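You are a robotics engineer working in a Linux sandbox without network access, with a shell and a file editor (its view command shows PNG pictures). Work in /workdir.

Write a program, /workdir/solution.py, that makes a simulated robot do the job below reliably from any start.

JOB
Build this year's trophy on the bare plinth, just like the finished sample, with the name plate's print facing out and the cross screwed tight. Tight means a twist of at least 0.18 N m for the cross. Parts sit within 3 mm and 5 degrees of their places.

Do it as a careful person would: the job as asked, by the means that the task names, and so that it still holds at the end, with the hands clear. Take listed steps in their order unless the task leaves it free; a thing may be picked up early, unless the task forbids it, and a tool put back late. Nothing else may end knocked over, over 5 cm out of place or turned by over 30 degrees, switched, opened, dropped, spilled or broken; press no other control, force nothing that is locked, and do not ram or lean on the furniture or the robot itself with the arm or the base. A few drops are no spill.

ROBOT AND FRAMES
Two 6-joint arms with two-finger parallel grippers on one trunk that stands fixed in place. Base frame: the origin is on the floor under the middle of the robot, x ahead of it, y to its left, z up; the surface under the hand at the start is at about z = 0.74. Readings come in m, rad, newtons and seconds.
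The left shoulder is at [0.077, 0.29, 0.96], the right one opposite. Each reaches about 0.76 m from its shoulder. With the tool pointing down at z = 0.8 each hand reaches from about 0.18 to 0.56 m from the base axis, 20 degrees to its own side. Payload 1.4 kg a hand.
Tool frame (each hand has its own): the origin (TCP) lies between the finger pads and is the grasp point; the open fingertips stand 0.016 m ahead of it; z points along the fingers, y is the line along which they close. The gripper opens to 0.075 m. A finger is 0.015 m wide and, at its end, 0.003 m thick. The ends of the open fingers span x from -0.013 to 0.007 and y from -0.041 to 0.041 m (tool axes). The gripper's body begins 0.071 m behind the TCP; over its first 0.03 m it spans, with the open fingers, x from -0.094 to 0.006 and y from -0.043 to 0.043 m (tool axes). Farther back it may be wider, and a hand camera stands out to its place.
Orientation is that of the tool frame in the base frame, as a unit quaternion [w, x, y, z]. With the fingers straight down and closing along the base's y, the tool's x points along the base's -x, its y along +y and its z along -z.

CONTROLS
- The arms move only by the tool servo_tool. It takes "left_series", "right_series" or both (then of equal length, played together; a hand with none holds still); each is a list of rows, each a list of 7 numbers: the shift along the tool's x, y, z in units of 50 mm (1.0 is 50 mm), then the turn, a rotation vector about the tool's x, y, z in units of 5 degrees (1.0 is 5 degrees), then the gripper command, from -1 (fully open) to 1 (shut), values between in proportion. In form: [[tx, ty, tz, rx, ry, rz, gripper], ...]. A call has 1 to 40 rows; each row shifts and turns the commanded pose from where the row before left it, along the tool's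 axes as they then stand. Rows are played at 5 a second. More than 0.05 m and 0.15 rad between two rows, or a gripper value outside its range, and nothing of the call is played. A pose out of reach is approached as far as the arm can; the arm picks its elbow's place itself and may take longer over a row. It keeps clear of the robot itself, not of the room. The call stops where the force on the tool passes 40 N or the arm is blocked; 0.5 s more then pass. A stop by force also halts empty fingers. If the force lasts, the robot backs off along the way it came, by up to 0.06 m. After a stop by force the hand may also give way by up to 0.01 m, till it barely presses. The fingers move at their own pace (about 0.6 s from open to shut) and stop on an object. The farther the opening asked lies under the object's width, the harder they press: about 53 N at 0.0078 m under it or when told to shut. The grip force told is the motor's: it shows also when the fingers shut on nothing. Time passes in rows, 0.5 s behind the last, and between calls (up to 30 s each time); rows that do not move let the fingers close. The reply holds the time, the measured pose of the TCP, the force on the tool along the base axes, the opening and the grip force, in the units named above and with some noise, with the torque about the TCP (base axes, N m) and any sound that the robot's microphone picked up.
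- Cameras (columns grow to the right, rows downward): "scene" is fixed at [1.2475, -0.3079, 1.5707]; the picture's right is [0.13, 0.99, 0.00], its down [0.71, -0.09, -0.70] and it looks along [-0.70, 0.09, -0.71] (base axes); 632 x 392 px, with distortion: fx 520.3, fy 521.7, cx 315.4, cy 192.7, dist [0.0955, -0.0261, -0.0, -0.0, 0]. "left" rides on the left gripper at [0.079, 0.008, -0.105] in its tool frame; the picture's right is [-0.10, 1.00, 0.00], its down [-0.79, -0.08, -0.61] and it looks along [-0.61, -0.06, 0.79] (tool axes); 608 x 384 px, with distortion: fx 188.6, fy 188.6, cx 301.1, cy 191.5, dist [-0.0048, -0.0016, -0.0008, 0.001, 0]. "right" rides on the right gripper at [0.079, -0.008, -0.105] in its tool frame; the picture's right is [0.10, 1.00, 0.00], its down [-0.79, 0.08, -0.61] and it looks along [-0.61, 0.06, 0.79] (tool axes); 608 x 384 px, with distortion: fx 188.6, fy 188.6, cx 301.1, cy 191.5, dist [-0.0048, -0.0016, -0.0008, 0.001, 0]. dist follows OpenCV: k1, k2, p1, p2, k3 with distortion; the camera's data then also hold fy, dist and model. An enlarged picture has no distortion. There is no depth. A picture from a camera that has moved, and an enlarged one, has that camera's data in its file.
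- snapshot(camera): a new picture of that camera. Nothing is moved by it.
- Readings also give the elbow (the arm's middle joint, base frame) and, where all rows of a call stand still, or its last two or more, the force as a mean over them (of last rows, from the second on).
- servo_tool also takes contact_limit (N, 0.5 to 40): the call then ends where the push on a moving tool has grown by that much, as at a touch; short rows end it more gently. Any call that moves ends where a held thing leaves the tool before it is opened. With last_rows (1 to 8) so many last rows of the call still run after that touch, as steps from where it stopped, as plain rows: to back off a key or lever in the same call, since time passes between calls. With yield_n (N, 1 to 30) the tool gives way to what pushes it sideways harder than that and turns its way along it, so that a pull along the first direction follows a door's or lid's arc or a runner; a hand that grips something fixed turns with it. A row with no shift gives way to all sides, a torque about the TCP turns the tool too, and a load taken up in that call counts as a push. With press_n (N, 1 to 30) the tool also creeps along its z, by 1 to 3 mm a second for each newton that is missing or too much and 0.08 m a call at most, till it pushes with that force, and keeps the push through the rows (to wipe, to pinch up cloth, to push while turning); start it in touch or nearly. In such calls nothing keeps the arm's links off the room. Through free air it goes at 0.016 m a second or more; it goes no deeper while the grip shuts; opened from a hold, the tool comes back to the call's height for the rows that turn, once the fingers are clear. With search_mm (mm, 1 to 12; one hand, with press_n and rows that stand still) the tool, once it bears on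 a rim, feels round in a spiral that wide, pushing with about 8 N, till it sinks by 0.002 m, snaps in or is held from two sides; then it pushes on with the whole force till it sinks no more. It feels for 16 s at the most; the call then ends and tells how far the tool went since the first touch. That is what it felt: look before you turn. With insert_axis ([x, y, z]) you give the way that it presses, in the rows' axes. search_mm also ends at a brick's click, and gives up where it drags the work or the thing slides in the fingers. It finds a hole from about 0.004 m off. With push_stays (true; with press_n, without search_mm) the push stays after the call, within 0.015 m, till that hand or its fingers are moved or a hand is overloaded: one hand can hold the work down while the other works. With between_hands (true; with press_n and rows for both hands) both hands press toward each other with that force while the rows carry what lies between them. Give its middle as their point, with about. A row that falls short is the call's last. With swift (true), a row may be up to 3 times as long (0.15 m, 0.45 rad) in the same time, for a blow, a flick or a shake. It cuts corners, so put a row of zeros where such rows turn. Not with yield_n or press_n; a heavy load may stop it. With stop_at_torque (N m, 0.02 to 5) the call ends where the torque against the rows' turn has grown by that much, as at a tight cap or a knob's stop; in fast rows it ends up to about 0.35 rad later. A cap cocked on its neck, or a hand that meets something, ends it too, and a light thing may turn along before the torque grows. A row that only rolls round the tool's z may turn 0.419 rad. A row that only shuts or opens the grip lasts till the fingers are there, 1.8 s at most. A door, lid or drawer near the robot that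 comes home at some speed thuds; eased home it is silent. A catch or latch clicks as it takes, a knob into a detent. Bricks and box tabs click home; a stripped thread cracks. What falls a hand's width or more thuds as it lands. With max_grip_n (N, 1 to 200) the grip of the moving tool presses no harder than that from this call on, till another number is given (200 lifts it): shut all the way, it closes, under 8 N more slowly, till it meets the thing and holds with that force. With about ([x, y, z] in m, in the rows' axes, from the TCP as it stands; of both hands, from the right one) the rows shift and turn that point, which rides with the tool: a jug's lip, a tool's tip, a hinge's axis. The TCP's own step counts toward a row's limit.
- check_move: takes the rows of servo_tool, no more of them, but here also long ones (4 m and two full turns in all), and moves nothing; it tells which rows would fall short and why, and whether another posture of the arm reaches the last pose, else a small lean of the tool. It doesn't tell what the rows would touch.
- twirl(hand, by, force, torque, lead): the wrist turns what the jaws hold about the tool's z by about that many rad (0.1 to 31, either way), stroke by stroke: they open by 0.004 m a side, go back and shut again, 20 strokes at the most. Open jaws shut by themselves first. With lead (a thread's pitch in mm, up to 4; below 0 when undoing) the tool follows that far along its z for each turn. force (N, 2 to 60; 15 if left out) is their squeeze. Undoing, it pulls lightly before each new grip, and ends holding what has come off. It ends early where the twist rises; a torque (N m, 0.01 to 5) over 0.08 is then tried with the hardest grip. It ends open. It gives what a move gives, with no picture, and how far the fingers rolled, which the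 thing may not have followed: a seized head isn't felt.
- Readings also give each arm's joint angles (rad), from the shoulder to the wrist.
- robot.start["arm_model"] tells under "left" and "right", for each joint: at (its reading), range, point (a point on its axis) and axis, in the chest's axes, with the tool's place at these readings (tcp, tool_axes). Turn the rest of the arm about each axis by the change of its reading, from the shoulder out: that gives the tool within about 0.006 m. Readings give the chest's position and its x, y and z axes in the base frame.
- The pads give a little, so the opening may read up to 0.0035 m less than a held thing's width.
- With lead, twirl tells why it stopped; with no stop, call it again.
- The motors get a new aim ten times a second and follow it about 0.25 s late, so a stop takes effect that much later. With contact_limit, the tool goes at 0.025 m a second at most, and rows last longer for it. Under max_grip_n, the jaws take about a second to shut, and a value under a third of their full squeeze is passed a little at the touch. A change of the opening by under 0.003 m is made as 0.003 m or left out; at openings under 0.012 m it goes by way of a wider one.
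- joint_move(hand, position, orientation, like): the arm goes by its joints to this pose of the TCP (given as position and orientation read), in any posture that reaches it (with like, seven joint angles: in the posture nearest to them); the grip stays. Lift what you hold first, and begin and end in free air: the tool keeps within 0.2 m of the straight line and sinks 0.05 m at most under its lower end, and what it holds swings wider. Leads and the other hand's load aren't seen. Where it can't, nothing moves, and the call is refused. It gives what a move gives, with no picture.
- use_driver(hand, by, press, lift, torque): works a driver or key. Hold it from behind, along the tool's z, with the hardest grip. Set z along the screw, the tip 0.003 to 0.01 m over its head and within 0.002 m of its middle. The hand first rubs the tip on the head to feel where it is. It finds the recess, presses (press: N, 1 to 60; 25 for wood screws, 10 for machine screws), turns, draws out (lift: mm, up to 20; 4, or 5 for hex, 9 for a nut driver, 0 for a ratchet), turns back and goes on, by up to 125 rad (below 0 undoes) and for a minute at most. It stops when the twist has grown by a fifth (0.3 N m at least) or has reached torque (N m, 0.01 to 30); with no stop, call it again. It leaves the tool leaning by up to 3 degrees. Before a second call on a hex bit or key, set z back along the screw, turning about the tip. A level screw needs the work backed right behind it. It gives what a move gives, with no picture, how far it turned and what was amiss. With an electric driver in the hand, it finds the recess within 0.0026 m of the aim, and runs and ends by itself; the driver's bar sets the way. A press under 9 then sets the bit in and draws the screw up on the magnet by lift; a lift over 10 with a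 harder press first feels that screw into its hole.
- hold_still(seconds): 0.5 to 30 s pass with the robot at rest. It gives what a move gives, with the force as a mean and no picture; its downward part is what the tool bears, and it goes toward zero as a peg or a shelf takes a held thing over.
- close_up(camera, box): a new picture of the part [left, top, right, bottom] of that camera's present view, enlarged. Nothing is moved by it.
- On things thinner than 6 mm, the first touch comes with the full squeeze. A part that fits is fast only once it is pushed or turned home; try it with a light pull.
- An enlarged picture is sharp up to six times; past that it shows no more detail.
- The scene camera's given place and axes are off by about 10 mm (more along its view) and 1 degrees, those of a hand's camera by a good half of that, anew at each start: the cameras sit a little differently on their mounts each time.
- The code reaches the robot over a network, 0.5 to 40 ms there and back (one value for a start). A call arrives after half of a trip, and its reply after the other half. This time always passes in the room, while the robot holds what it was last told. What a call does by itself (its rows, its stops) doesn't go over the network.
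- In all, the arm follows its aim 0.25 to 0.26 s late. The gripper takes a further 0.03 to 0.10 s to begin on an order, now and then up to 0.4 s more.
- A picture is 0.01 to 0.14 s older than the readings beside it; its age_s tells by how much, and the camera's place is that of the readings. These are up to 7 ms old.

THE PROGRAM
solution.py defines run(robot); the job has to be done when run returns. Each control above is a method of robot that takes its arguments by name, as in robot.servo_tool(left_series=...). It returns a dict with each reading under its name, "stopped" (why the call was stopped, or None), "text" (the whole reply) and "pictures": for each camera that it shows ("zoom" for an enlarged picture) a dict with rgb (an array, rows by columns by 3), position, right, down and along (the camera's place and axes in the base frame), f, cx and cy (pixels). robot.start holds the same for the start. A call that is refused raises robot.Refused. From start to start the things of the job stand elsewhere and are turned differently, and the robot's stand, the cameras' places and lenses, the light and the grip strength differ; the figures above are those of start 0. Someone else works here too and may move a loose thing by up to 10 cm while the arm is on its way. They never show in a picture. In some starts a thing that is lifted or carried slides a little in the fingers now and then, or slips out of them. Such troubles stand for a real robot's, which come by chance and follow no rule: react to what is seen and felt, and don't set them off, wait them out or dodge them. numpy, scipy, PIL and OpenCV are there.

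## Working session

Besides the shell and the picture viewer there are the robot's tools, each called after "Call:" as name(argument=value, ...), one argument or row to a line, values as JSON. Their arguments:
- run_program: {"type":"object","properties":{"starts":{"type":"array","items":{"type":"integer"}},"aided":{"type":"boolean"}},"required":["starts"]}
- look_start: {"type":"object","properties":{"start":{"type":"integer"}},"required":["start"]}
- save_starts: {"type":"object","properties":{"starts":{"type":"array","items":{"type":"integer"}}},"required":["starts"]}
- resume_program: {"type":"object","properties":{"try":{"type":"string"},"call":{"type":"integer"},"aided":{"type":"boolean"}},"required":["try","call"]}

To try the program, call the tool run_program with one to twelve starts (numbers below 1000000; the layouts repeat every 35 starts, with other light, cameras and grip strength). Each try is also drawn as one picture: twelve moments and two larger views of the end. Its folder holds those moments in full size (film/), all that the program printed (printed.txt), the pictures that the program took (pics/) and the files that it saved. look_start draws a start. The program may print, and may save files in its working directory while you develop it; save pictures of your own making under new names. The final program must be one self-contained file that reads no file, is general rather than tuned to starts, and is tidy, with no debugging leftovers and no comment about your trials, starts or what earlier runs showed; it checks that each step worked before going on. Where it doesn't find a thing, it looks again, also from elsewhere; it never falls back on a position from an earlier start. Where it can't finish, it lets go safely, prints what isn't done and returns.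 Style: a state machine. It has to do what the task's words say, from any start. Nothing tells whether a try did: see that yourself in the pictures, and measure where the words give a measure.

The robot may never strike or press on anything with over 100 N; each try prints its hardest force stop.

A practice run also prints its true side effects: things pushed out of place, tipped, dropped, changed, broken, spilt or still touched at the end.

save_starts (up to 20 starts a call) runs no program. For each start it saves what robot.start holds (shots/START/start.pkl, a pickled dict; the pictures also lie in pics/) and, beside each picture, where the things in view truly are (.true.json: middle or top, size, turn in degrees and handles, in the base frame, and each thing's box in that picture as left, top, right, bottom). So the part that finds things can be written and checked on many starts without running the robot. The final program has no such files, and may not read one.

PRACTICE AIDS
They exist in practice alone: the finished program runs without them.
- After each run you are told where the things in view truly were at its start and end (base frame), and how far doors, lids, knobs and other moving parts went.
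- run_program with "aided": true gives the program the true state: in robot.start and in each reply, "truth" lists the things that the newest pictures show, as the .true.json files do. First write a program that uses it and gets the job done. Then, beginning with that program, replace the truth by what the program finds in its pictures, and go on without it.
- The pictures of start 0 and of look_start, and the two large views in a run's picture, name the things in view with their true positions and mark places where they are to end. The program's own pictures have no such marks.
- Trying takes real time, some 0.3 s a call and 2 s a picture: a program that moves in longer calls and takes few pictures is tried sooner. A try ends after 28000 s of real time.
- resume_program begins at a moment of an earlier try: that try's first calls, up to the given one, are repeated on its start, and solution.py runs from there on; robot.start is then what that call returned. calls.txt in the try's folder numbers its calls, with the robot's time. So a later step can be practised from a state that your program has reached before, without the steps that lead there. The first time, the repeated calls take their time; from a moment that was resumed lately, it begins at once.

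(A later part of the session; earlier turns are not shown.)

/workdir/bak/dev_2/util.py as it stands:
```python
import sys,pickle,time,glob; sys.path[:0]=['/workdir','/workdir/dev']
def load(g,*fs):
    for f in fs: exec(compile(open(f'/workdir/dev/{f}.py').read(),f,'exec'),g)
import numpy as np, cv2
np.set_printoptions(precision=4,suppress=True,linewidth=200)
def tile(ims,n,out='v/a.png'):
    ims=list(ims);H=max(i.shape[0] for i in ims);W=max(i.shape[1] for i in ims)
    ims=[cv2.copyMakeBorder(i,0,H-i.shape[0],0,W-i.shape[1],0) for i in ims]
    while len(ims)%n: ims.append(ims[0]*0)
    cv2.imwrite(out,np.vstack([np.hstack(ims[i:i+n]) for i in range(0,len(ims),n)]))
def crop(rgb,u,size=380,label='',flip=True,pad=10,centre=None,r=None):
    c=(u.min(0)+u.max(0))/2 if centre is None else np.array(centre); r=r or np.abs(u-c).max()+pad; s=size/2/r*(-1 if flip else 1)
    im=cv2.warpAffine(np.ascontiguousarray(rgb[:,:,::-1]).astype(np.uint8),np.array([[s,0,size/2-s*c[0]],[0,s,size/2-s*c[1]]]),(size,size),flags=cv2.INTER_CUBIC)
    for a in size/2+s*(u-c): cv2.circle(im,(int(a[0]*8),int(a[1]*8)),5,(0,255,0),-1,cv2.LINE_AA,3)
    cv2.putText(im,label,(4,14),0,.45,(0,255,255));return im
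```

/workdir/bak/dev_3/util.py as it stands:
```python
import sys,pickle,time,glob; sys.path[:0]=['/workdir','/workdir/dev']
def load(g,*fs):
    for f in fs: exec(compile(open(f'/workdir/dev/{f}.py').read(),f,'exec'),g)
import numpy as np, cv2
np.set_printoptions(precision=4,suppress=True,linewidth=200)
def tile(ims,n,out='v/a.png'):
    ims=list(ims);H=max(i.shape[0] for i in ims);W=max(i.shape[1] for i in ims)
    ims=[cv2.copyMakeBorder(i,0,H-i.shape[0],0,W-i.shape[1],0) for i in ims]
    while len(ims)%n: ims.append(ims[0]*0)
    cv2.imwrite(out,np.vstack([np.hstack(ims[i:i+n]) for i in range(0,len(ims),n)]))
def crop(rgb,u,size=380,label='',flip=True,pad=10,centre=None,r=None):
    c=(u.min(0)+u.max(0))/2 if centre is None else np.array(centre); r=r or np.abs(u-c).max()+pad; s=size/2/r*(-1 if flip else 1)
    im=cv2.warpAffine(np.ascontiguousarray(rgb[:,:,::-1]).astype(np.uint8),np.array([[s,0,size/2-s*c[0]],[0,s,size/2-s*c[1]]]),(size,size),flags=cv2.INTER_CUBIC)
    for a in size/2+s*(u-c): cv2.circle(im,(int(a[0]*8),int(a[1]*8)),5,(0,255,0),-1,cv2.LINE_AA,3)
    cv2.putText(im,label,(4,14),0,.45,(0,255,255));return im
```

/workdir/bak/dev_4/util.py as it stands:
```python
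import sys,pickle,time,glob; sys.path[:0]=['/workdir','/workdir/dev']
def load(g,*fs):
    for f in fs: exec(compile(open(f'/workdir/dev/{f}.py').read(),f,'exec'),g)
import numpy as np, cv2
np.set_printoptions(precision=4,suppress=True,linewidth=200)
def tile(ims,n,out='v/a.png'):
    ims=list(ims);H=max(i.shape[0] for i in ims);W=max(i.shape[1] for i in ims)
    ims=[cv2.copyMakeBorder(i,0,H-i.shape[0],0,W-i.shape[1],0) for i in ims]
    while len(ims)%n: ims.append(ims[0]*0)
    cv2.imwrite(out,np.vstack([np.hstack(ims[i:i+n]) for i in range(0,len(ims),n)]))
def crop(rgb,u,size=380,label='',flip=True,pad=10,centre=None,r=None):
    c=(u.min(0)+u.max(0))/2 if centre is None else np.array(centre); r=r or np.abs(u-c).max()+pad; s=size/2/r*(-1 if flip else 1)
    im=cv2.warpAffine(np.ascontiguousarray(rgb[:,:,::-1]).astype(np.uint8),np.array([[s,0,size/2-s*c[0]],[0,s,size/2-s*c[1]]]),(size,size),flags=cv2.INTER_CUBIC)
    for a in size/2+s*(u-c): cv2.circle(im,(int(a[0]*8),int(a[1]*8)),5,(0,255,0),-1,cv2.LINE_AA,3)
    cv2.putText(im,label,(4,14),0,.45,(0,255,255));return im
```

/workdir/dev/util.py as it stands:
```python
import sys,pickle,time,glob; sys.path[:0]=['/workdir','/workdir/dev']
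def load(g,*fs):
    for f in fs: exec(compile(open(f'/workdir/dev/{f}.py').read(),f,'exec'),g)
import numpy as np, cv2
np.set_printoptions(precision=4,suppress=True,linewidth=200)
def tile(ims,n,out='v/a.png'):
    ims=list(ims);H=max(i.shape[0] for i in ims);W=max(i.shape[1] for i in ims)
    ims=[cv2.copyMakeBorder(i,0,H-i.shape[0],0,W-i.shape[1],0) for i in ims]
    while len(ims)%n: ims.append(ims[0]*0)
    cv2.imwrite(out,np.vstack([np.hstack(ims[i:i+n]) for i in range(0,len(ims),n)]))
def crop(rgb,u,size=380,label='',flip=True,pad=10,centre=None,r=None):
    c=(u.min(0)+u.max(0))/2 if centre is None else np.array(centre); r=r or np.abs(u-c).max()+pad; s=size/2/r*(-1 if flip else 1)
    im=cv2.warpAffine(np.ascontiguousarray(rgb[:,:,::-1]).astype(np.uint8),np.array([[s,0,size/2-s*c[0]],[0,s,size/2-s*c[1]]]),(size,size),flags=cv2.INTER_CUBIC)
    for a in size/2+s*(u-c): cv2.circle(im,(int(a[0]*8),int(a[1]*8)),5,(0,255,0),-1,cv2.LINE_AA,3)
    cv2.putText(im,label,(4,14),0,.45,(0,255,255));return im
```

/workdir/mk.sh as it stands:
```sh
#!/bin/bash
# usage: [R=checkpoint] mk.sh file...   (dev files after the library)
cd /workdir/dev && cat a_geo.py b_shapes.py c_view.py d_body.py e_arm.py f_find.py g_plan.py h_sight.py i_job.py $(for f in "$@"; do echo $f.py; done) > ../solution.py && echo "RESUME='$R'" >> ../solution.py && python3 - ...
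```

```bash
cd /workdir; sed -n 1,260p dev/i_job.py
```

```text
# ---------------------------------------------------------------- the job

CARRYING_GRIP, HARDEST_GRIP = 30, 200       # newtons
HOLDING_DOWN = 22                           # newtons on the plinth while the cross is turned
TIGHT = 0.3                                 # N m as read, well above what the job asks
HOVER = 6 * MM                              # things are aligned this far above their way in
PATIENCE = 14                               # troubles with one thing before the job is given up


class State(Enum):
    CALIBRATE = auto()
    SURVEY = auto()
    CHOOSE = auto()
    PICK = auto()
    ROUTE = auto()
    SET_DOWN = auto()
    INSERT_PLATE = auto()
    THREAD = auto()
    START_CROSS = auto()
    VERIFY = auto()
    TIGHTEN = auto()
    INSPECT = auto()
    RECOVER = auto()
    FINISH = auto()
    DONE = auto()


class Job:
    """The state machine. Each state is a method that returns the next state or raises Trouble."""

    def __init__(self, robot):
        self.robot = robot
        self.arms = [Arm(robot, side) for side in ("left", "right")]
        self.arms[0].other, self.arms[1].other = self.arms[::-1]
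        self.bench = Bench()
        self.lookout = Lookout(self.arms, self.bench)
        self.state = State.CALIBRATE
        self.name = None            # the thing that is being worked on
        self.arm = self.arms[0]     # the arm that works on it
        self.hold = None            # its pose in that hand, while it is held
        self.width = 0.0            # the opening with which it was taken
        self.last_place = None      # its pose when it was last known
        self.engaged = False        # it is on the rod or in the slot, though still held
        self.unsure = False         # it has left the hand and has not been seen since
        self.seen_plinth = None     # the plinth's pose as that arm reckons places
        self.tight = False
        self.faults = []            # the things that the last inspection did not find in place
        self.picks, self.troubles = Counter(), Counter()

    def run(self):
        while self.state is not State.DONE:
            checkpoint(self, self.state.name + '_' + str(self.name))
            note('==', self.state.name, self.name)
            try:
                self.state = getattr(self, self.state.name.lower())()
            except (Trouble, self.robot.Refused) as trouble:
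                print("Trouble in %s: %s" % (self.state.name, trouble))
                note('TROUBLE',trouble)
                self.troubles[self.name] += 1
                self.state = State.RECOVER if self.troubles[self.name] < PATIENCE + 3 else State.FINISH

    @property
    def held(self):
        """The pose of the thing in the hand."""
        return self.arm.tool @ self.hold

    @property
    def hopeless(self):
        return max(self.troubles[self.name], self.picks[self.name]) >= PATIENCE

    # -------- finding

    def calibrate(self):
        self.lookout.calibrate()
        return State.SURVEY

    def survey(self):
        self.lookout.survey(list(SHAPES))
        return State.CHOOSE

    def choose(self):
        bench = self.bench
        name = next((name for name in SHAPES if name not in bench.built), None)
        if self.hopeless and (name is None or name == self.name):
            return State.FINISH
        if name is None:
            return State.INSPECT if self.tight else State.TIGHTEN
        if name != self.name:
            self.name, self.last_place = name, None
        if name not in bench.loose:
            self.lookout.survey([name], bench.last_seen.get(name, bench.plinth)[:3, 3])
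        if name not in bench.loose:
            self.unsure = self.last_place is not None
            raise Trouble("the %s was not found" % name)
        return State.PICK

    # -------- taking and leaving

    def pick(self):
        bench, name = self.bench, self.name
        frame, self.last_place = bench.loose[name], None
        self.picks[name] += 1
        grasps = plan_grasps(self.arms, bench, name, frame)
        if not grasps:
            del bench.loose[name]
            raise Trouble("no hand can get at the %s" % name)
        grasp = min(grasps, key=lambda grasp: grasp.cost + self.troubles[name] * self.lookout.random.random())
        self.arm = arm = grasp.arm

        def sighted_grasp(shift, yaw):
            seen = self.lookout.measure(arm, name, bench.loose[name], shift, looseness(name, frame, yaw))
            if seen is not None:
                bench.enter(name, followed(bench.loose[name], seen, AT_REST[name].middle))
            return bench.loose[name] @ inverse(grasp.hold), seen is not None

        tool = frame @ inverse(grasp.hold)
        note('pick',name,arm.side,lean_of(tool)/DEG,heading_of(tool)/DEG,grasp.cost,grasp.opening)
        self.lookout.rest(arm.other, bench.obstacles())
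        arm.set_opening(grasp.opening)
        arm.go(arm.posture(shifted(tool, APPROACH * UP)), bench.obstacles())
        self.lookout.scan(arm)
        if bench.loose.get(name) is not frame or arm.clearance(arm.posture(tool), bench.things([name]), alone=True)[0] < 0.002:
            return State.CHOOSE
        tool, seen = sighted_grasp(0.012, 0.06)
        if not seen and arm.sees(arm.joints, apply(frame, SHAPES[name].corners), bench.things([name])).all():
            del bench.loose[name]
            self.lookout.scan(arm)
            raise Trouble("the %s is not where it was" % name)
        if not workable(arm, [tool], (0, APPROACH), 0.0)[0]:
            return State.CHOOSE
        arm.glide([shifted(tool, lift * UP) for lift in (0.034, 0.004)])
        tool, _ = sighted_grasp(0.003, 0.03)
        note('settle',arm.settle(tool, gauge_of((0.0012, 0.0012, 0.0008)), PAD_POINT))
        arm.set_opening(0, max_grip_n=CARRYING_GRIP)
        frame = bench.loose.pop(name)
        hold, self.width = inverse(arm.tool) @ frame, arm.opening
        across = apply(hold, SHAPES[name].points)[:, 1]
        note('closed',arm.opening/MM,np.ptp(across)/MM)
        if not 0.001 < arm.opening < np.ptp(across) + 0.003:
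            raise Trouble("the fingers did not close on the %s" % name)
        self.hold, arm.weight = shifted(hold, (0, -(across.min() + across.max()) / 2, 0)), SHAPES[name].weight
        if name == "name plate":
            bench.loose["holder"], bench.holder_empty = frame, True
        for lift in (APPROACH, 0.03, 0.03):
            arm.glide([shifted(arm.tool, lift * UP)])
            if arm.sees(arm.joints, apply(self.held, SHAPES[name].corners), opening=0.2, alone=True).all():
                break
        return State.ROUTE

    def check_hold(self):
        """Measures how the thing sits in the fingers."""
        arm, shape = self.arm, SHAPES[self.name]
        for shift, swing in ((0.003, 0), (0.008, 0), (0.008, 0.2), (0.008, -0.2), (0.008, 0.45), (0.008, -0.45)):
            slid = pose(turn([0, swing, 0]), PAD_POINT) @ pose(None, -PAD_POINT) @ self.hold
            seen = self.lookout.measure(arm, self.name, arm.tool @ slid, shift, 13 * shift, 1.1)
            if seen is not None:
                self.hold = inverse(arm.tool) @ seen
                arm.load = np.c_[apply(self.hold, shape.middle)[None], np.linalg.norm(shape.points - shape.middle, axis=1).max()]
                return
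        raise Trouble("the %s is not seen in the hand" % self.name)

    def route(self):
        """Decides what is to be done with the thing in the hand."""
        self.check_hold()
        if self.name == "name plate":
            return State.INSERT_PLATE
        if not deliverable(self.arm, self.bench, self.name, self.hold[None], self.width)[0]:
            return State.SET_DOWN
        return State.THREAD if self.name in STACK else State.START_CROSS

    def release(self):
        self.last_place = self.bench.last_seen[self.name] = self.held
        self.unsure = np.linalg.norm((self.held - self.bench.plinth @ goal_on_plinth(self.name))[:2, 3]) < 0.02
        self.hold, self.engaged = None, False
        self.arm.load, self.arm.weight = None, 0.0
        self.arm.set_opening(self.width + 0.016)

    def set_down(self):
        """Leaves the thing on free table, where it can be taken better."""
        arm, bench, name = self.arm, self.bench, self.name
        frame = plan_relay(arm, bench, name, self.hold, bench.last_seen[name])
        tool = frame @ inverse(self.hold)
        note('relay',frame[:3,3],lean_of(tool)/DEG,heading_of(tool)/DEG)
        self.lookout.rest(arm.other, bench.obstacles())
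        arm.go(arm.posture(shifted(tool, APPROACH * UP)), bench.obstacles())
        with suppress(Trouble):
            self.check_hold()
        arm.glide([shifted(frame @ inverse(self.hold), -0.004 * UP)], 0.006)
        self.release()
        arm.glide([shifted(arm.tool, APPROACH * UP)])
        self.lookout.scan(arm)
        return State.CHOOSE

    def enter(self, sight, tolerances, yaw, depth):
        """Aligns the held thing over its way in and lowers it by the shoulder alone, the arm's one exact move.

        sight tells the thing's pose at the way in and its height above that. Returns what it tells afterwards.
        """
        arm = self.arm
        for _ in range(9):
            goal, height = sight()
            entry = arm.posture(goal @ inverse(self.hold))
            way = arm.linkage.jacobian(entry, goal[:3, 3])[:3, 1]
            shoulder, gauge = np.eye(6)[1] / way[2], gauge_of((*tolerances, 0.002), yaw, way)
            hover = arm.linkage.forward(entry + HOVER * shoulder)
            miss = gauge @ np.r_[(hover @ self.hold - self.held)[:3, 3], turn_vector(hover[:3, :3] @ arm.tool[:3, :3].T)]
            if np.linalg.norm(miss[:2]) < 1.4 and np.abs(miss[2:]).max() < 1.8:
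                arm.move(arm.joints - (height + depth) * shoulder, 0.003)
                return sight()
            note('settle',arm.settle(hover, gauge, self.hold[:3, 3]))
        raise Trouble("the %s did not come to rest over its place" % self.name)

    # -------- the name plate

    def sight_slot(self, shift=0.003):
        """The plate's pose at the slot's mouth, as the carrying arm reckons places, and how far it is above that.

        Close to the brass rim the plate's edges are unclear, so its hold is renewed only higher up.
        """
        arm, into, plinth = self.arm, inverse(self.arm.camera), self.seen_plinth
        view = arm.look(np.vstack([apply(plinth, PLINTH_POINTS), apply(self.held, PLATE.corners)]), 1.1)
        height = apply(inverse(plinth), self.held[:3, 3])[2]
        foot = [apply(into @ self.held, block((-2, 2), (-36, 36), (-1, max(1, -height / MM))))] if height < 0.005 else []
        plate = fit_thing(view, PLATE, into @ self.held, 0.002, 0.02, arm.finger_covers() + foot)
        slot = fit_plinth(view, into @ plinth, shift, 0.015, arm.finger_covers() + [apply(plate.frame, PLATE.points)])
        note('slot',plate.support,slot.support,'miss',(twist(inverse(slot.frame @ pose(None, (SLOT_X, 0, 0))) @ plate.frame)/MM).round(1),'hold',(twist(inverse(into@self.held)@plate.frame)/MM).round(1),fit=(PLATE.pieces,plate.frame),f2=(PLINTH_FACE,slot.frame),f3=(SLOT_RIM,slot.frame),f4=(SLOT,slot.frame))
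        if plate.support < 0.5 or slot.support < 0.6:
            self.bench.plinth_lost = slot.support < 0.6
            raise Trouble("the name plate or its slot was not found in the picture")
        if not foot:
            self.hold = arm.mount @ plate.frame
        self.seen_plinth = arm.camera @ slot.frame
        return self.seen_plinth @ pose(None, (SLOT_X, 0, 0)), (inverse(slot.frame) @ plate.frame)[2, 3]

    def insert_plate(self):
        """Stands the plate in its slot. Where it lands on the rim instead, it is lifted and aligned anew."""
        arm, bench = self.arm, self.bench
        self.lookout.rest(arm.other, bench.obstacles())
        arm.load, self.seen_plinth = None, bench.plinth
        arm.go(arm.posture(bench.plinth @ pose(None, (SLOT_X, 0, 0.04)) @ inverse(self.hold)), bench.obstacles())
        self.check_hold()
        mouth, height = self.sight_slot(0.008)
        for _ in range(5):
            arm.glide([shifted(mouth @ inverse(self.hold), 0.012 * UP)], free=True)
            mouth, height = self.enter(self.sight_slot, (0.0005, 0.0006), 0.007, 0.003)
            arm.glide([shifted(mouth @ inverse(self.hold), -(SLOT_DEPTH + 0.003) * UP)], 0.002)
            mouth, height = self.sight_slot()
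            if height < -SLOT_DEPTH / 2:
                break
        else:
            raise Trouble("the name plate did not go into its slot")
        self.release()
        arm.glide([shifted(arm.tool, APPROACH * UP)])
        peek(self,'name plate')
        return State.VERIFY

    # -------- the rod

    def sight_rod(self, seen_plinth):
```

```bash
cd /workdir; sed -n 260,500p dev/i_job.py; cat dev/x_truth.py dev/x_dev.py dev/e20.py dev/e26.py
```

```text
    def sight_rod(self, seen_plinth):
        """Where the rod's tip is, as the carrying arm reckons places, and how far the held part's foot is above it.

        Each camera tells how far the part is from the rod across its line of sight; the two look from different sides.
        """
        arm, watcher, shape, bench = self.arm, self.arm.other, SHAPES[self.name], self.bench
        lowest = STACK_HEIGHTS.get(self.name, STACK_HEIGHTS["neck"])
        region = np.vstack([apply(self.held, shape.corners), apply(bench.plinth, max(lowest, 0.12) * UP)])
        planes, text = [], ''
        for looker in (arm, watcher):
            view, into = looker.look(region, 1.3), inverse(looker.camera)
            hand, covers = into @ arm.tool, looker.finger_covers()
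            if looker is watcher:
                hand = fit_hand(view, hand, arm.opening, shape, self.hold, covers).frame
                covers += [apply(hand, piece) for piece in fingers(arm.opening)]
            fit = max((fit_thing(view, shape, hand @ self.hold, shift, 0.03, covers) for shift in (0.002, 0.005)),
                      key=lambda fit: fit.support)
            covers += [apply(fit.frame, shape.points)]
            plinth, doubt = (seen_plinth, 0.003) if looker is watcher else (into @ bench.plinth, 0.008)
            rod = fit_rod(view, plinth, lowest, doubt, covers) if self.name in STACK else fit_tip(view, plinth, doubt, covers)
            normal = unit(np.cross(rod.frame[:3, 2], rod.frame[:3, 3]))
            note(fit=(shape.pieces,fit.frame),fit2=(ROD if self.name in STACK else ROD_TIP,rod.frame));text+='%.2f %.2f %s '%(fit.support,rod.support,(twist(inverse(into@self.held)@fit.frame)/MM).round(0))
            if fit.support < 0.5 or rod.support < 0.35:
                note(text)
                raise Trouble("the %s or the rod was not found in the %s picture" % (self.name, looker.side))
            planes.append(np.r_[looker.camera[:3, :3] @ normal, normal @ fit.frame[:3, 3], normal @ fit.frame[:3, 2]])
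            if looker is arm:
                self.hold = arm.mount @ fit.frame
        planes = np.array(planes)
        offset, tilt = np.linalg.solve(planes[:, :2], planes[:, 3:]).T
        ray, eye = inverse(seen_plinth)[:3, :3] @ fit.frame[:3, 3], inverse(seen_plinth)[:3, 3]
        height = eye[2] + ray[2] * ((offset - eye[:2]) @ ray[:2]) / (ray[:2] @ ray[:2]) - ROD_LENGTH
        note('sight',(offset/MM).round(1),height/MM,'tilt',(tilt/DEG).round(1),text)
        return pose(turn([tilt[1], -tilt[0], 0]) @ self.held[:3, :3], self.held[:3, 3] - np.r_[offset, height]), height

    def headings_at_tip(self, asides):
        """Those of the headings, counted from straight out, with which the arm can hold its part over the rod's tip."""
        tip = self.bench.plinth @ pose(None, ROD_LENGTH * UP)
        headings = outward_of(self.arm, tip) + np.asarray(asides)
        fine = workable(self.arm, [carrying(tip, self.hold, heading) for heading in headings], (0.04, 0, -0.01))
        return headings[fine] if fine.any() else np.array([outward_of(self.arm, tip)])

    def put_on_tip(self, headings, depth, least):
        """Brings the held part over the rod and, watched by the other arm, down on it by at least so much."""
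        arm, bench = self.arm, self.bench
        tip, heading = bench.plinth @ pose(None, ROD_LENGTH * UP), headings[self.troubles[self.name] % min(3, len(headings))]
        self.lookout.rest(arm.other, bench.obstacles())
        arm.go(arm.posture(shifted(carrying(tip, self.hold, heading), 0.04 * UP)), bench.obstacles())
        self.check_hold()
        tool = carrying(tip, self.hold, heading)
        postures = arm.posture(np.array([shifted(tool, lift * UP) for lift in (0.02, 0.06, -0.04, -0.1)]))
        seen_plinth = self.lookout.watch(arm.other, heading, postures[arm.linkage.slack(postures) > 0])
        arm.glide([shifted(tool, 0.016 * UP)], free=True)
        for _ in range(4):
            tip, height = self.enter(lambda: self.sight_rod(seen_plinth), (0.0005, 0.0005), 0.02, depth)
            if height < -least:
                self.engaged = True
                return tip, height
            arm.glide([shifted(tip @ inverse(self.hold), HOVER * UP)], 0.004)
        raise Trouble("the %s did not go on the rod" % self.name)

    def back_off(self):
        self.arm.glide([shifted(self.arm.tool, 0.015 * UP - 0.04 * level(heading_of(self.arm.tool)))])

    def thread(self):
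        arm, bench, name = self.arm, self.bench, self.name
        tip, height = self.put_on_tip(self.headings_at_tip((0, 0.2, -0.2)), 0.008, 0.003)
        arm.load = None
        depths = np.arange(height, STACK_HEIGHTS[name] - ROD_LENGTH, -0.002)
        postures = arm.posture(np.array([shifted(tip, depth * UP) for depth in depths]).reshape(-1, 4, 4) @ inverse(self.hold))
        free = (arm.linkage.slack(postures) > 0.03) & (arm.clearance(postures, bench.obstacles(STACK)) > 0.002)
        count = int(np.argmin(np.r_[free, False]))
        if count:
            note('lower to',depths[count-1]/MM,'of',depths[-1]/MM)
            arm.move(postures[:count], 0.006)
        self.release()
        self.back_off()
        return State.VERIFY

    def in_place(self, arm, plinth, name):
        """Does this arm see the thing in its place? Until it is tight, the cross may still stand high."""
        yaw = bearing(self.bench.last_seen[name][:3, 0]) - bearing(self.bench.plinth[:3, 0]) if name == "cross" else 0.0
        miss = self.lookout.misplacement(arm, plinth, name, yaw)
        if miss is None:
            return False
        rise = 0.009 if name == "cross" and not self.tight else 0.0025
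        return np.linalg.norm(miss[:2]) < 0.005 and -0.003 < miss[2] < rise and np.linalg.norm(miss[3:5]) < 0.12

    def verify(self):
        """Looks whether the thing that has left the hand is in its place; if not, looks again from the front."""
        bench, name, lookout = self.bench, self.name, self.lookout
        arm = self.arm if name == "name plate" else self.arm.other
        bench.built = [other for other in bench.built if other != name] + [name]
        fine = False
        if arm.sees(arm.joints, apply(bench.plinth, PLINTH_POINTS)).mean() > 0.6:
            with suppress(Trouble):
                fine = self.in_place(arm, lookout.measure_plinth(arm), name)
        if not (fine or any(self.in_place(each, lookout.face_trophy(each), name) for each in (arm, arm.other))):
            bench.built.remove(name)
            self.unsure = False
            raise Trouble("the %s is not in its place" % name)
        self.unsure = False
        return State.CHOOSE

    # -------- the cross

    def screwing(self, cross, hold, start, end):
        """The postures that turn the held cross between two headings and follow its thread."""
        return self.arm.posture(np.array([carrying(shifted(cross, THREAD_PITCH * (heading - start) / (2 * np.pi) * UP), hold, heading)
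                                          for heading in np.linspace(start, end, 2 + int(abs(end - start) / (4 * DEG)))[1:]]))

    def start_cross(self):
        """Sets the cross on the rod's thread and gives it a first turn."""
        arm, bench = self.arm, self.bench
        headings = self.headings_at_tip(np.arange(30, -41, -10) * DEG)
        tip, height = self.put_on_tip(headings, 0.006, 0.001)
        self.lookout.rest(arm.other, bench.obstacles())
        note('first yaw',bearing(self.held[:3,0])/DEG,bearing(bench.plinth[:3,0])/DEG);peek(self,'cross')
        arm.move(self.screwing(shifted(tip, (height - 0.0015) * UP), self.hold, heading_of(arm.tool), headings[-1]), 0.006)
        self.release()
        self.back_off()
        peek(self,'cross')
        return State.VERIFY

    def hold_down(self, arm, sweep):
        bench = self.bench
        tool = plan_hold_down(arm, bench, sweep)
        arm.set_opening(0.0, max_grip_n=CARRYING_GRIP)
        arm.go(arm.posture(shifted(tool, APPROACH * UP)), bench.obstacles())
        tool = shifted(tool, (arm.camera @ self.lookout.measure_plinth(arm) - bench.plinth)[:3, 3])
        arm.glide([shifted(tool, 0.003 * UP)])
        arm.glide([shifted(tool, -0.002 * UP)], 0.004)
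        arm.press(FINGER_CORNERS[0], -HOLDING_DOWN * UP)
        note('pressed',(arm.tool-tool)[:3,3]/MM,arm.force)

    def find_cross(self, cross, shift):
        seen = self.lookout.measure(self.arm, "cross", cross, shift, (0.01, 0.01, 0.1))
        if seen is None:
            self.unsure = True
            raise Trouble("the cross is not seen on the rod")
        return followed(cross, seen, CROSS.middle)

    def stroke(self, cross, first, last, lean):
        """Grips the cross by its square top and turns it until the hand has the last heading or the cross is tight."""
        arm = self.arm
        count=arm.settle(turning_grip(cross, first, lean), gauge_of((0.001, 0.001, 0.0009)), PAD_POINT)
        arm.set_opening(0, max_grip_n=HARDEST_GRIP)
        width, hold, first = arm.opening, inverse(arm.tool) @ cross, heading_of(arm.tool)
        if not 0.007 < width < 0.012:
            raise Trouble("the fingers did not close on the top of the cross")
        marks, log = np.linspace(first, last, 2 + int(abs(first - last) / (20 * DEG))), []
        for start, end in zip(marks, marks[1:]):
            arm.follow(self.screwing(shifted(cross, THREAD_PITCH * (start - first) / (2 * np.pi) * UP), hold, start, end), 0.006)
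            self.bench.last_seen["cross"] = followed(cross, arm.tool @ hold, CROSS.middle)
            log.append((arm.twist, (arm.opening - width) / MM))
            self.tight = arm.twist > 1.5 * TIGHT or arm.twist > TIGHT and arm.opening > width + 0.0005
            if self.tight:
                break
        note('stroke',count,first/DEG,heading_of(arm.tool)/DEG,width/MM,np.array(log).T.ravel(),(cross[2,3]-self.bench.plinth[2,3])/MM)
        arm.play([arm.easy_aim])
        arm.set_opening(POST_OPENING)

    def tighten(self):
        """Turns the cross a quarter turn at a time, while the other hand holds the plinth down."""
        bench = self.bench
        cross = standing(*apply(bench.plinth, (ROD_LENGTH - 0.004) * UP), bearing(bench.last_seen["cross"][:3, 0]))
        arm, lean, headings = plan_strokes(self.arms, bench, cross)
        self.arm = arm
        self.lookout.rest(arm.other, bench.obstacles())
        arm.set_opening(POST_OPENING)
        arm.go(arm.posture(turning_grip(cross, headings.mean(), lean, 0.03)), bench.obstacles())
        cross = self.find_cross(cross, 0.008)
        self.hold_down(arm.other, arm.posture(np.array([turning_grip(cross, heading, lean) for heading in headings[::5]])))
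        arm.glide([turning_grip(cross, headings.mean(), lean, 0.004)])
        for count in range(34):
            first = headings[-1] - (headings[-1] - bearing(cross[:3, 0])) % (90 * DEG)
            arm.move(arm.posture(np.array([turning_grip(cross, heading, lean, 0.004)
                                           for heading in np.linspace(heading_of(arm.tool), first, 20)])), 0.02, free=True)
            cross = self.find_cross(cross, 0.003)
            self.stroke(cross, first + wrap(4 * (bearing(cross[:3, 0]) - first)) / 4, headings[0], lean)
            cross = bench.last_seen["cross"]
            if self.tight: peek(self,'cross')
            if self.tight:
                break
        else:
            raise Trouble("the cross turns without getting tight")
        for each in (arm, arm.other):
            each.glide([shifted(each.tool, APPROACH * UP)])
        return State.INSPECT

    # -------- ending

    def inspect(self):
        """Looks at the plate, the top of the stack and the cross, and from a second side at whatever seems amiss."""
        self.faults = ["name plate", "crown", "cross"]
        for arm in self.arms:
            if self.faults:
                plinth = self.lookout.face_trophy(arm)
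                self.faults = [name for name in self.faults if not self.in_place(arm, plinth, name)]
        if "cross" in self.faults:
            self.tight = False
            raise Trouble("the cross is not down on the crown")
        return State.FINISH

    def recover(self):
        """Frees both hands and decides where to take the work up again."""
        if self.troubles[self.name] > STOP_AFTER: return State.DONE
        peek(self,self.name)
        arm, bench = self.arm, self.bench
        arm.play([arm.easy_aim] * 3)
        if self.hold is not None and (self.engaged or arm.opening < 0.5 * self.width):
            self.release()
        if self.hold is None:
            arm.set_opening(max(arm.opening + 0.01, 0.04))
        for each in (arm, arm.other):
            if workable(each, [each.tool], (0.03,), 0.0)[0]:
                each.glide([shifted(each.tool, 0.03 * UP)], free=True)
        if bench.plinth is None:
            return State.CALIBRATE
        if bench.plinth_lost:
            self.lookout.find_plinth_again()
        if self.hold is None:
            return State.VERIFY if self.unsure and not self.hopeless else State.CHOOSE
        return State.SET_DOWN if self.hopeless or self.troubles[self.name] % 4 == 3 and self.name != "name plate" else State.ROUTE

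    def finish(self):
        """Lets go of anything that is still held, as low as it can, takes the hands away and tells what is not done."""
        if self.hold is not None:
            with suppress(Trouble, self.robot.Refused):
                height = apply(self.held, SHAPES[self.name].points)[:, 2].min() - self.bench.table
                self.arm.glide([shifted(self.arm.tool, -height * UP)], 0.006)
            with suppress(self.robot.Refused):
                self.release()
        for arm in self.arms:
            with suppress(Trouble, self.robot.Refused):
                self.lookout.rest(arm, self.bench.obstacles())
        undone = ["the %s is not in its place" % name for name in SHAPES if name not in self.bench.built or name in self.faults]
        undone += [] if self.tight else ["the cross is not screwed tight"]
        print("Not done: " + "; ".join(undone) if undone else "The trophy is built and its cross is tight.")
        return State.DONE

def true_frame(n,t,table=.74):
    x,y,z=t['centre'];yaw=t['yaw']*DEG
    if n=='cross': return standing(x,y,z+table-.74,yaw)@pose(turn([t['tilt']*DEG,0,0]))@pose(None,(0,0,-.02))
    if n in('name plate','holder'): return standing(x,y,table+.003,yaw+np.pi/2)
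    if n in('bare plinth','finished trophy'): return standing(x,y,table+.03,yaw+np.pi/2)@pose(None,(.008,0,0))
    return standing(x,y,table)
def fill(B,T,plinth=False):
    P=true_frame('bare plinth',T['bare plinth'])
    if plinth: B.plinth=P
    d=B.plinth[:3,3]-P[:3,3]
    for n,t in T.items():
        if n in SHAPES and n not in B.built: B.loose[n]=shifted(true_frame(n,t),d)
    B.sample=true_frame('finished trophy',T['finished trophy']) if 'finished trophy' in T else shifted(P,(.4,.08,0))
    B.bare=(GRID[:,1]>P[1,3]-.6)&(GRID[:,1]<P[1,3]+.6)&(GRID[:,0]>P[0,3]-.22)
    B.clutter=[prism(P[0,3]+.225,P[1,3]+.29,.785,.04,.08),prism(P[0,3]+.37,P[1,3]-.49,.93,radius=.06)]
def compare(B,T):
    for n in ['bare plinth','finished trophy',*SHAPES]:
        f={'bare plinth':B.plinth,'finished trophy':B.sample}.get(n,B.loose.get(n))
        if n not in T or f is None: print('   cmp',n,'found' if f is not None else 'MISSING','' if n in T else 'no truth');continue
        t=true_frame(n,T[n]);print('   cmp',n,((f-t)[:3,3]/MM).round(0),'%.0f'%(turn_vector(f[:3,:3]@t[:3,:3].T)[2]/DEG),end=';')
    print('\n   clutter',np.array(B.clutter))

import pickle,os,time,traceback
np.set_printoptions(precision=2,suppress=True,linewidth=200)
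DEV=dict(calls=0,shots=[],t0=time.time())
def LOG(*a):
    if 'solution' in globals().get('__file__','solution'): print(*a,file=open('log.txt','a'))
    else: print(*a)
class Counted:
    def __init__(s,r): s.r=r;s.start=r.start;s.Refused=r.Refused
    def __getattr__(s,n):
        def f(**k):
            if n=='servo_tool' and DEV.get('slip') is not None:
                key=DEV['slip'][0]+'_series';R=k.get(key,())
                if len(R)>=8:
                    i=int(DEV['slip'][1]*(len(R)-4))
                    for r in R[i:i+3]: r[6]=max(-1,1-2*(DEV['slip'][2]+.008)/WIDEST)
                    LOG('   DROP at row %d of %d'%(i,len(R)));DEV['slip']=None
            DEV['calls']+=1;x=getattr(s.r,n)(**k)
            if x.get('stopped') or 'sound' in x['text'].lower(): print('   !',DEV['calls'],x.get('stopped'),[l for l in x['text'].split('\n') if 'sound' in l.lower()])
            for t in x.get('truth',()): DEV.setdefault('T',{})[t['name']]=t
            return x
        return f
    def __reduce__(s): return (int,())
def note(*a,shot=None,**k):
    if shot:
        A,p=shot;DEV['shots'].append(dict(pic={k:v for k,v in p.items() if k!='rgb'},jpg=cv2.imencode('.png',p['rgb'])[1],side=A.side,links=A.links,camera=A.camera,mount=A.mount,w=A.opening,call=DEV['calls'],colour=A.table_colour,fits=[],notes=[]));return
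    text=' '.join('%.2f'%x if isinstance(x,float) else str(x) for x in a)
    if k and DEV['shots']: DEV['shots'][-1]['fits']+=list(k.values());DEV['shots'][-1]['notes'].append(text)
    if a: LOG('%d[%d]'%(DEV['calls'],len(DEV['shots'])-1),text)
def checkpoint(J,label):
    for A in J.arms: A.reply={k:v for k,v in A.reply.items() if k!='pictures'}
    pickle.dump((J.__dict__ and flat(J),DEV['calls'],DEV.get('T')),open('ck_%04d_%s.pkl'%(DEV['calls'],label.replace(' ','_')),'wb'))
class Pk(pickle.Pickler):
    def persistent_id(s,o): return o.__name__ if isinstance(o,type) and globals().get(o.__name__) is o and o.__module__==__name__ else None
class Up(pickle.Unpickler):
    def persistent_load(s,n): return globals()[n]
def flat(J):
    import io;b=io.BytesIO();Pk(b).dump(J);return b.getvalue()
def restore(path,robot):
    if '*' in path:
        import glob
        return restore(min(glob.glob(path),key=lambda p:sum(np.abs(np.array(A.reply[A.side+'_joint angles'])-robot.start[A.side+'_joint angles']).sum() for A in restore(p,None).arms)),robot)
    import io;b,DEV['calls'],DEV['T']=pickle.load(open(path,'rb'));J=Up(io.BytesIO(b)).load()
    for A in J.arms: A.robot=robot;A.__dict__.setdefault("weight",0.)
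    return J
def run(robot):
    robot=Counted(robot);DEV['T']={t['name']:t for t in robot.start.get('truth',())}
    try: main(robot)
    except Exception: traceback.print_exc()
    pickle.dump(DEV['shots'],open('shots.pkl','wb'));pickle.dump(DEV.get('nudges'),open('nudges.pkl','wb'));print('real time %.0f'%(time.time()-DEV['t0']))
def weigh(A,name):
    if not WEIGH: return
    A.ease();q=A.joints;r=[]
    for s in (1,-1,1,-1,1,-1):
        A.follow([q+s*np.array([0,0,.012,.02,0,0])],.01);A.play([A.aim]*2);r.append(A.aim-A.motors-SAG)
    A.move([q]);g=-A.linkage.weight_torques(q,1.)/STIFFNESS
    print('   weigh',name,'model %.2f'%A.weight,'J3,J4:',(np.mean(r,0)/g)[2:4])
WEIGH=False
STOP_AFTER=5
def peek(J,n):
    if not DEV.get('T'): return
    T={t['name']:t for t in J.robot.snapshot(camera='scene').get('truth',())}
    LOG('      truth',[(t['centre'],t['yaw'],t['tilt']) for t in (T.get(n),T.get('bare plinth')) if t])
def main(robot):
    if RESUME: J=restore(RESUME,robot);J.robot=robot
    else: J=Job(robot)
    J.run()
STOP_AFTER=5
def peek(J,n): pass
def main(robot):
    J=Job(robot);J.calibrate();B=J.bench;J.lookout.survey(list(SHAPES));rng=np.random.default_rng(int(B.plinth[0,3]*1e6))
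    for n in SHAPES:
        try:
            J.name=n
            if n not in B.loose: continue
            st=State.PICK
            for k in range(4):
                if st is not State.ROUTE and n in B.loose: st=J.pick()
            A=J.arm;J.check_hold();p0=J.held[:3,3]
            if not deliverable(A,B,n,J.hold[None],J.width)[0]: J.set_down();del B.loose[n];continue
            J.lookout.rest(A.other,B.obstacles());tip=B.plinth@pose(None,ROD_LENGTH*UP)
            goal=B.plinth@pose(None,(SLOT_X,0,.04))@inverse(J.hold) if n=='name plate' else shifted(carrying(tip,J.hold,outward_of(A,tip)),.04*UP)
            if n=='name plate': A.load=None
            u=rng.random();DEV['slip']=A.side,u,J.width
            A.go(A.posture(goal),B.obstacles());J.release();robot.hold_still(seconds=2)
            T={t['name']:t for t in robot.snapshot(camera='scene').get('truth',())};t=T.get(n)
            print('DROP',n,'u %.2f'%u,'from',p0[:2].round(2),'plinth',B.plinth[:2,3].round(2),'->',t and (t['centre'],t['yaw'],t['tilt']))
            if t: B.clutter.append(prism(*t['centre'][:2],t['centre'][2]+.02,radius=.025))
        except Trouble as e:
            print(n,e);DEV['slip']=None
            if J.hold is not None: J.release()
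```

```bash
cd /workdir; ls runs | tail -30; cat l.sh; cat sh.py | head -40; for r in runs/042_start* runs/043_start*; do echo $r $(grep -h closed $r/log.txt | awk '{printf "%.1f ", $3-$4}'); done
```

```text
035_start0
035_start1
035_start12
035_start3
035_start4
035_start9
036_start0
037_start1
037_start12
038_start0
038_start12
038_start15
038_start31
039_start12
040_start12
041_start12
042_start10
042_start11
042_start14
042_start2
042_start5
042_start50
042_start52
042_start6
042_start7
042_start8
043_start0
043_start14
043_start3
043_start7
cat /workdir/runs/$1/log.txt 2>/dev/null | sed 's/  */ /g' | grep -v '^$' | cut -c1-${2:-200}
import sys;sys.path[:0]=['/workdir/dev']
from util import *
load(globals(),'a_geo','b_shapes','c_view')
# sh.py run idx... : overlay of stored fits
r=sorted(glob.glob('runs/%s*'%sys.argv[1]))[-1] if '/' not in sys.argv[1] else sys.argv[1]
S=pickle.load(open(r+'/shots.pkl','rb'));ims=[]
import os;sc=float(os.environ.get('S',.8))
idx=[j for a in sys.argv[2:] for j in (range(int(a.split(':')[0]),int(a.split(':')[1])+1) if ':' in a else [int(a)])]
for i in idx:
    s=S[i];rgb=cv2.imdecode(s['jpg'],1);v=View(dict(s['pic'],rgb=rgb));im=np.ascontiguousarray(rgb[:,:,::-1])
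    for k,(pcs,G) in enumerate(s['fits']):
        for u in v.project(apply(G,outline(v,pcs,G,spacing=6)[0])): cv2.circle(im,(int(u[0]*8),int(u[1]*8)),7,[(0,255,0),(255,255,0),(255,0,255)][k%3],-1,cv2.LINE_AA,3)
    im=cv2.resize(im[::-1,::-1],None,fx=sc,fy=sc,interpolation=cv2.INTER_AREA);cv2.putText(im,'%d %s %s'%(i,s['side'],(s['notes'] or [''])[0][:30]),(4,14),0,.45,(0,255,255));ims.append(im)
tile(ims,int(os.environ.get('N',4)))
runs/042_start10 -1.0 -1.1 -2.8 -0.7 -12.5 -1.2 -6.9 -1.4 -1.1 -1.1 -2.2 -0.8 -0.8
runs/042_start11 -1.1 -1.2 -2.8 -11.9 -1.7 -6.8 -1.6 -1.8 -1.2 -1.7 -0.8
runs/042_start14
runs/042_start2 -1.1 -3.8 -1.1 -12.6 -0.8 -6.1 -1.0 -2.5 -1.7 -1.8 -1.4 -0.5
runs/042_start5 -1.2 -3.6 -2.7 -12.1 -1.4 -1.0 -6.1 -1.1 -1.5 -1.7 -1.0 -0.6
runs/042_start50 -1.1 -0.8 -0.6 -12.5 -1.1 -1.0 -6.7 -1.9 -1.3 -1.6 -1.9 -0.6 -0.5
runs/042_start52 -0.9 -1.0 -2.6 -12.9 -1.0 -7.0 -6.6 -1.9 -2.4 -1.0 -2.4 -2.4 -0.7 -0.6
runs/042_start6 -1.0 -0.8 -0.8 -13.0 -1.7 -6.6 -1.6 -2.5 -1.0 -1.0 -1.2 -1.1 -0.8
runs/042_start7 -1.1 -1.1 -1.0 -12.2 -1.5
runs/042_start8 -1.1 -3.8 -2.7 -12.6 -1.3 -6.8 -1.0 -2.5 -1.4 -1.9 -1.2 -0.8
runs/043_start0 -0.7 -1.6 -0.5 -12.0 -1.8 -6.4 -1.2 -2.7 -1.0 -0.8
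runs/043_start14 -1.2 -3.9 -0.7 -12.5 -1.5 -6.1 -1.9 -2.2 -1.3 -0.7
runs/043_start3 -1.1 -1.1 -1.2
runs/043_start7 -1.1 -1.1 -1.0 -12.1 -1.4 -6.8 -1.1 -1.2 -1.2 -1.9 -0.7
```

```bash
cd /workdir; mkdir -p bak/dev_5; cp dev/[a-i]_*.py dev/x_*.py bak/dev_5/; ./mk.sh x_truth x_dev e20; wc -l solution.py
```

```text
2275 solution.py
```

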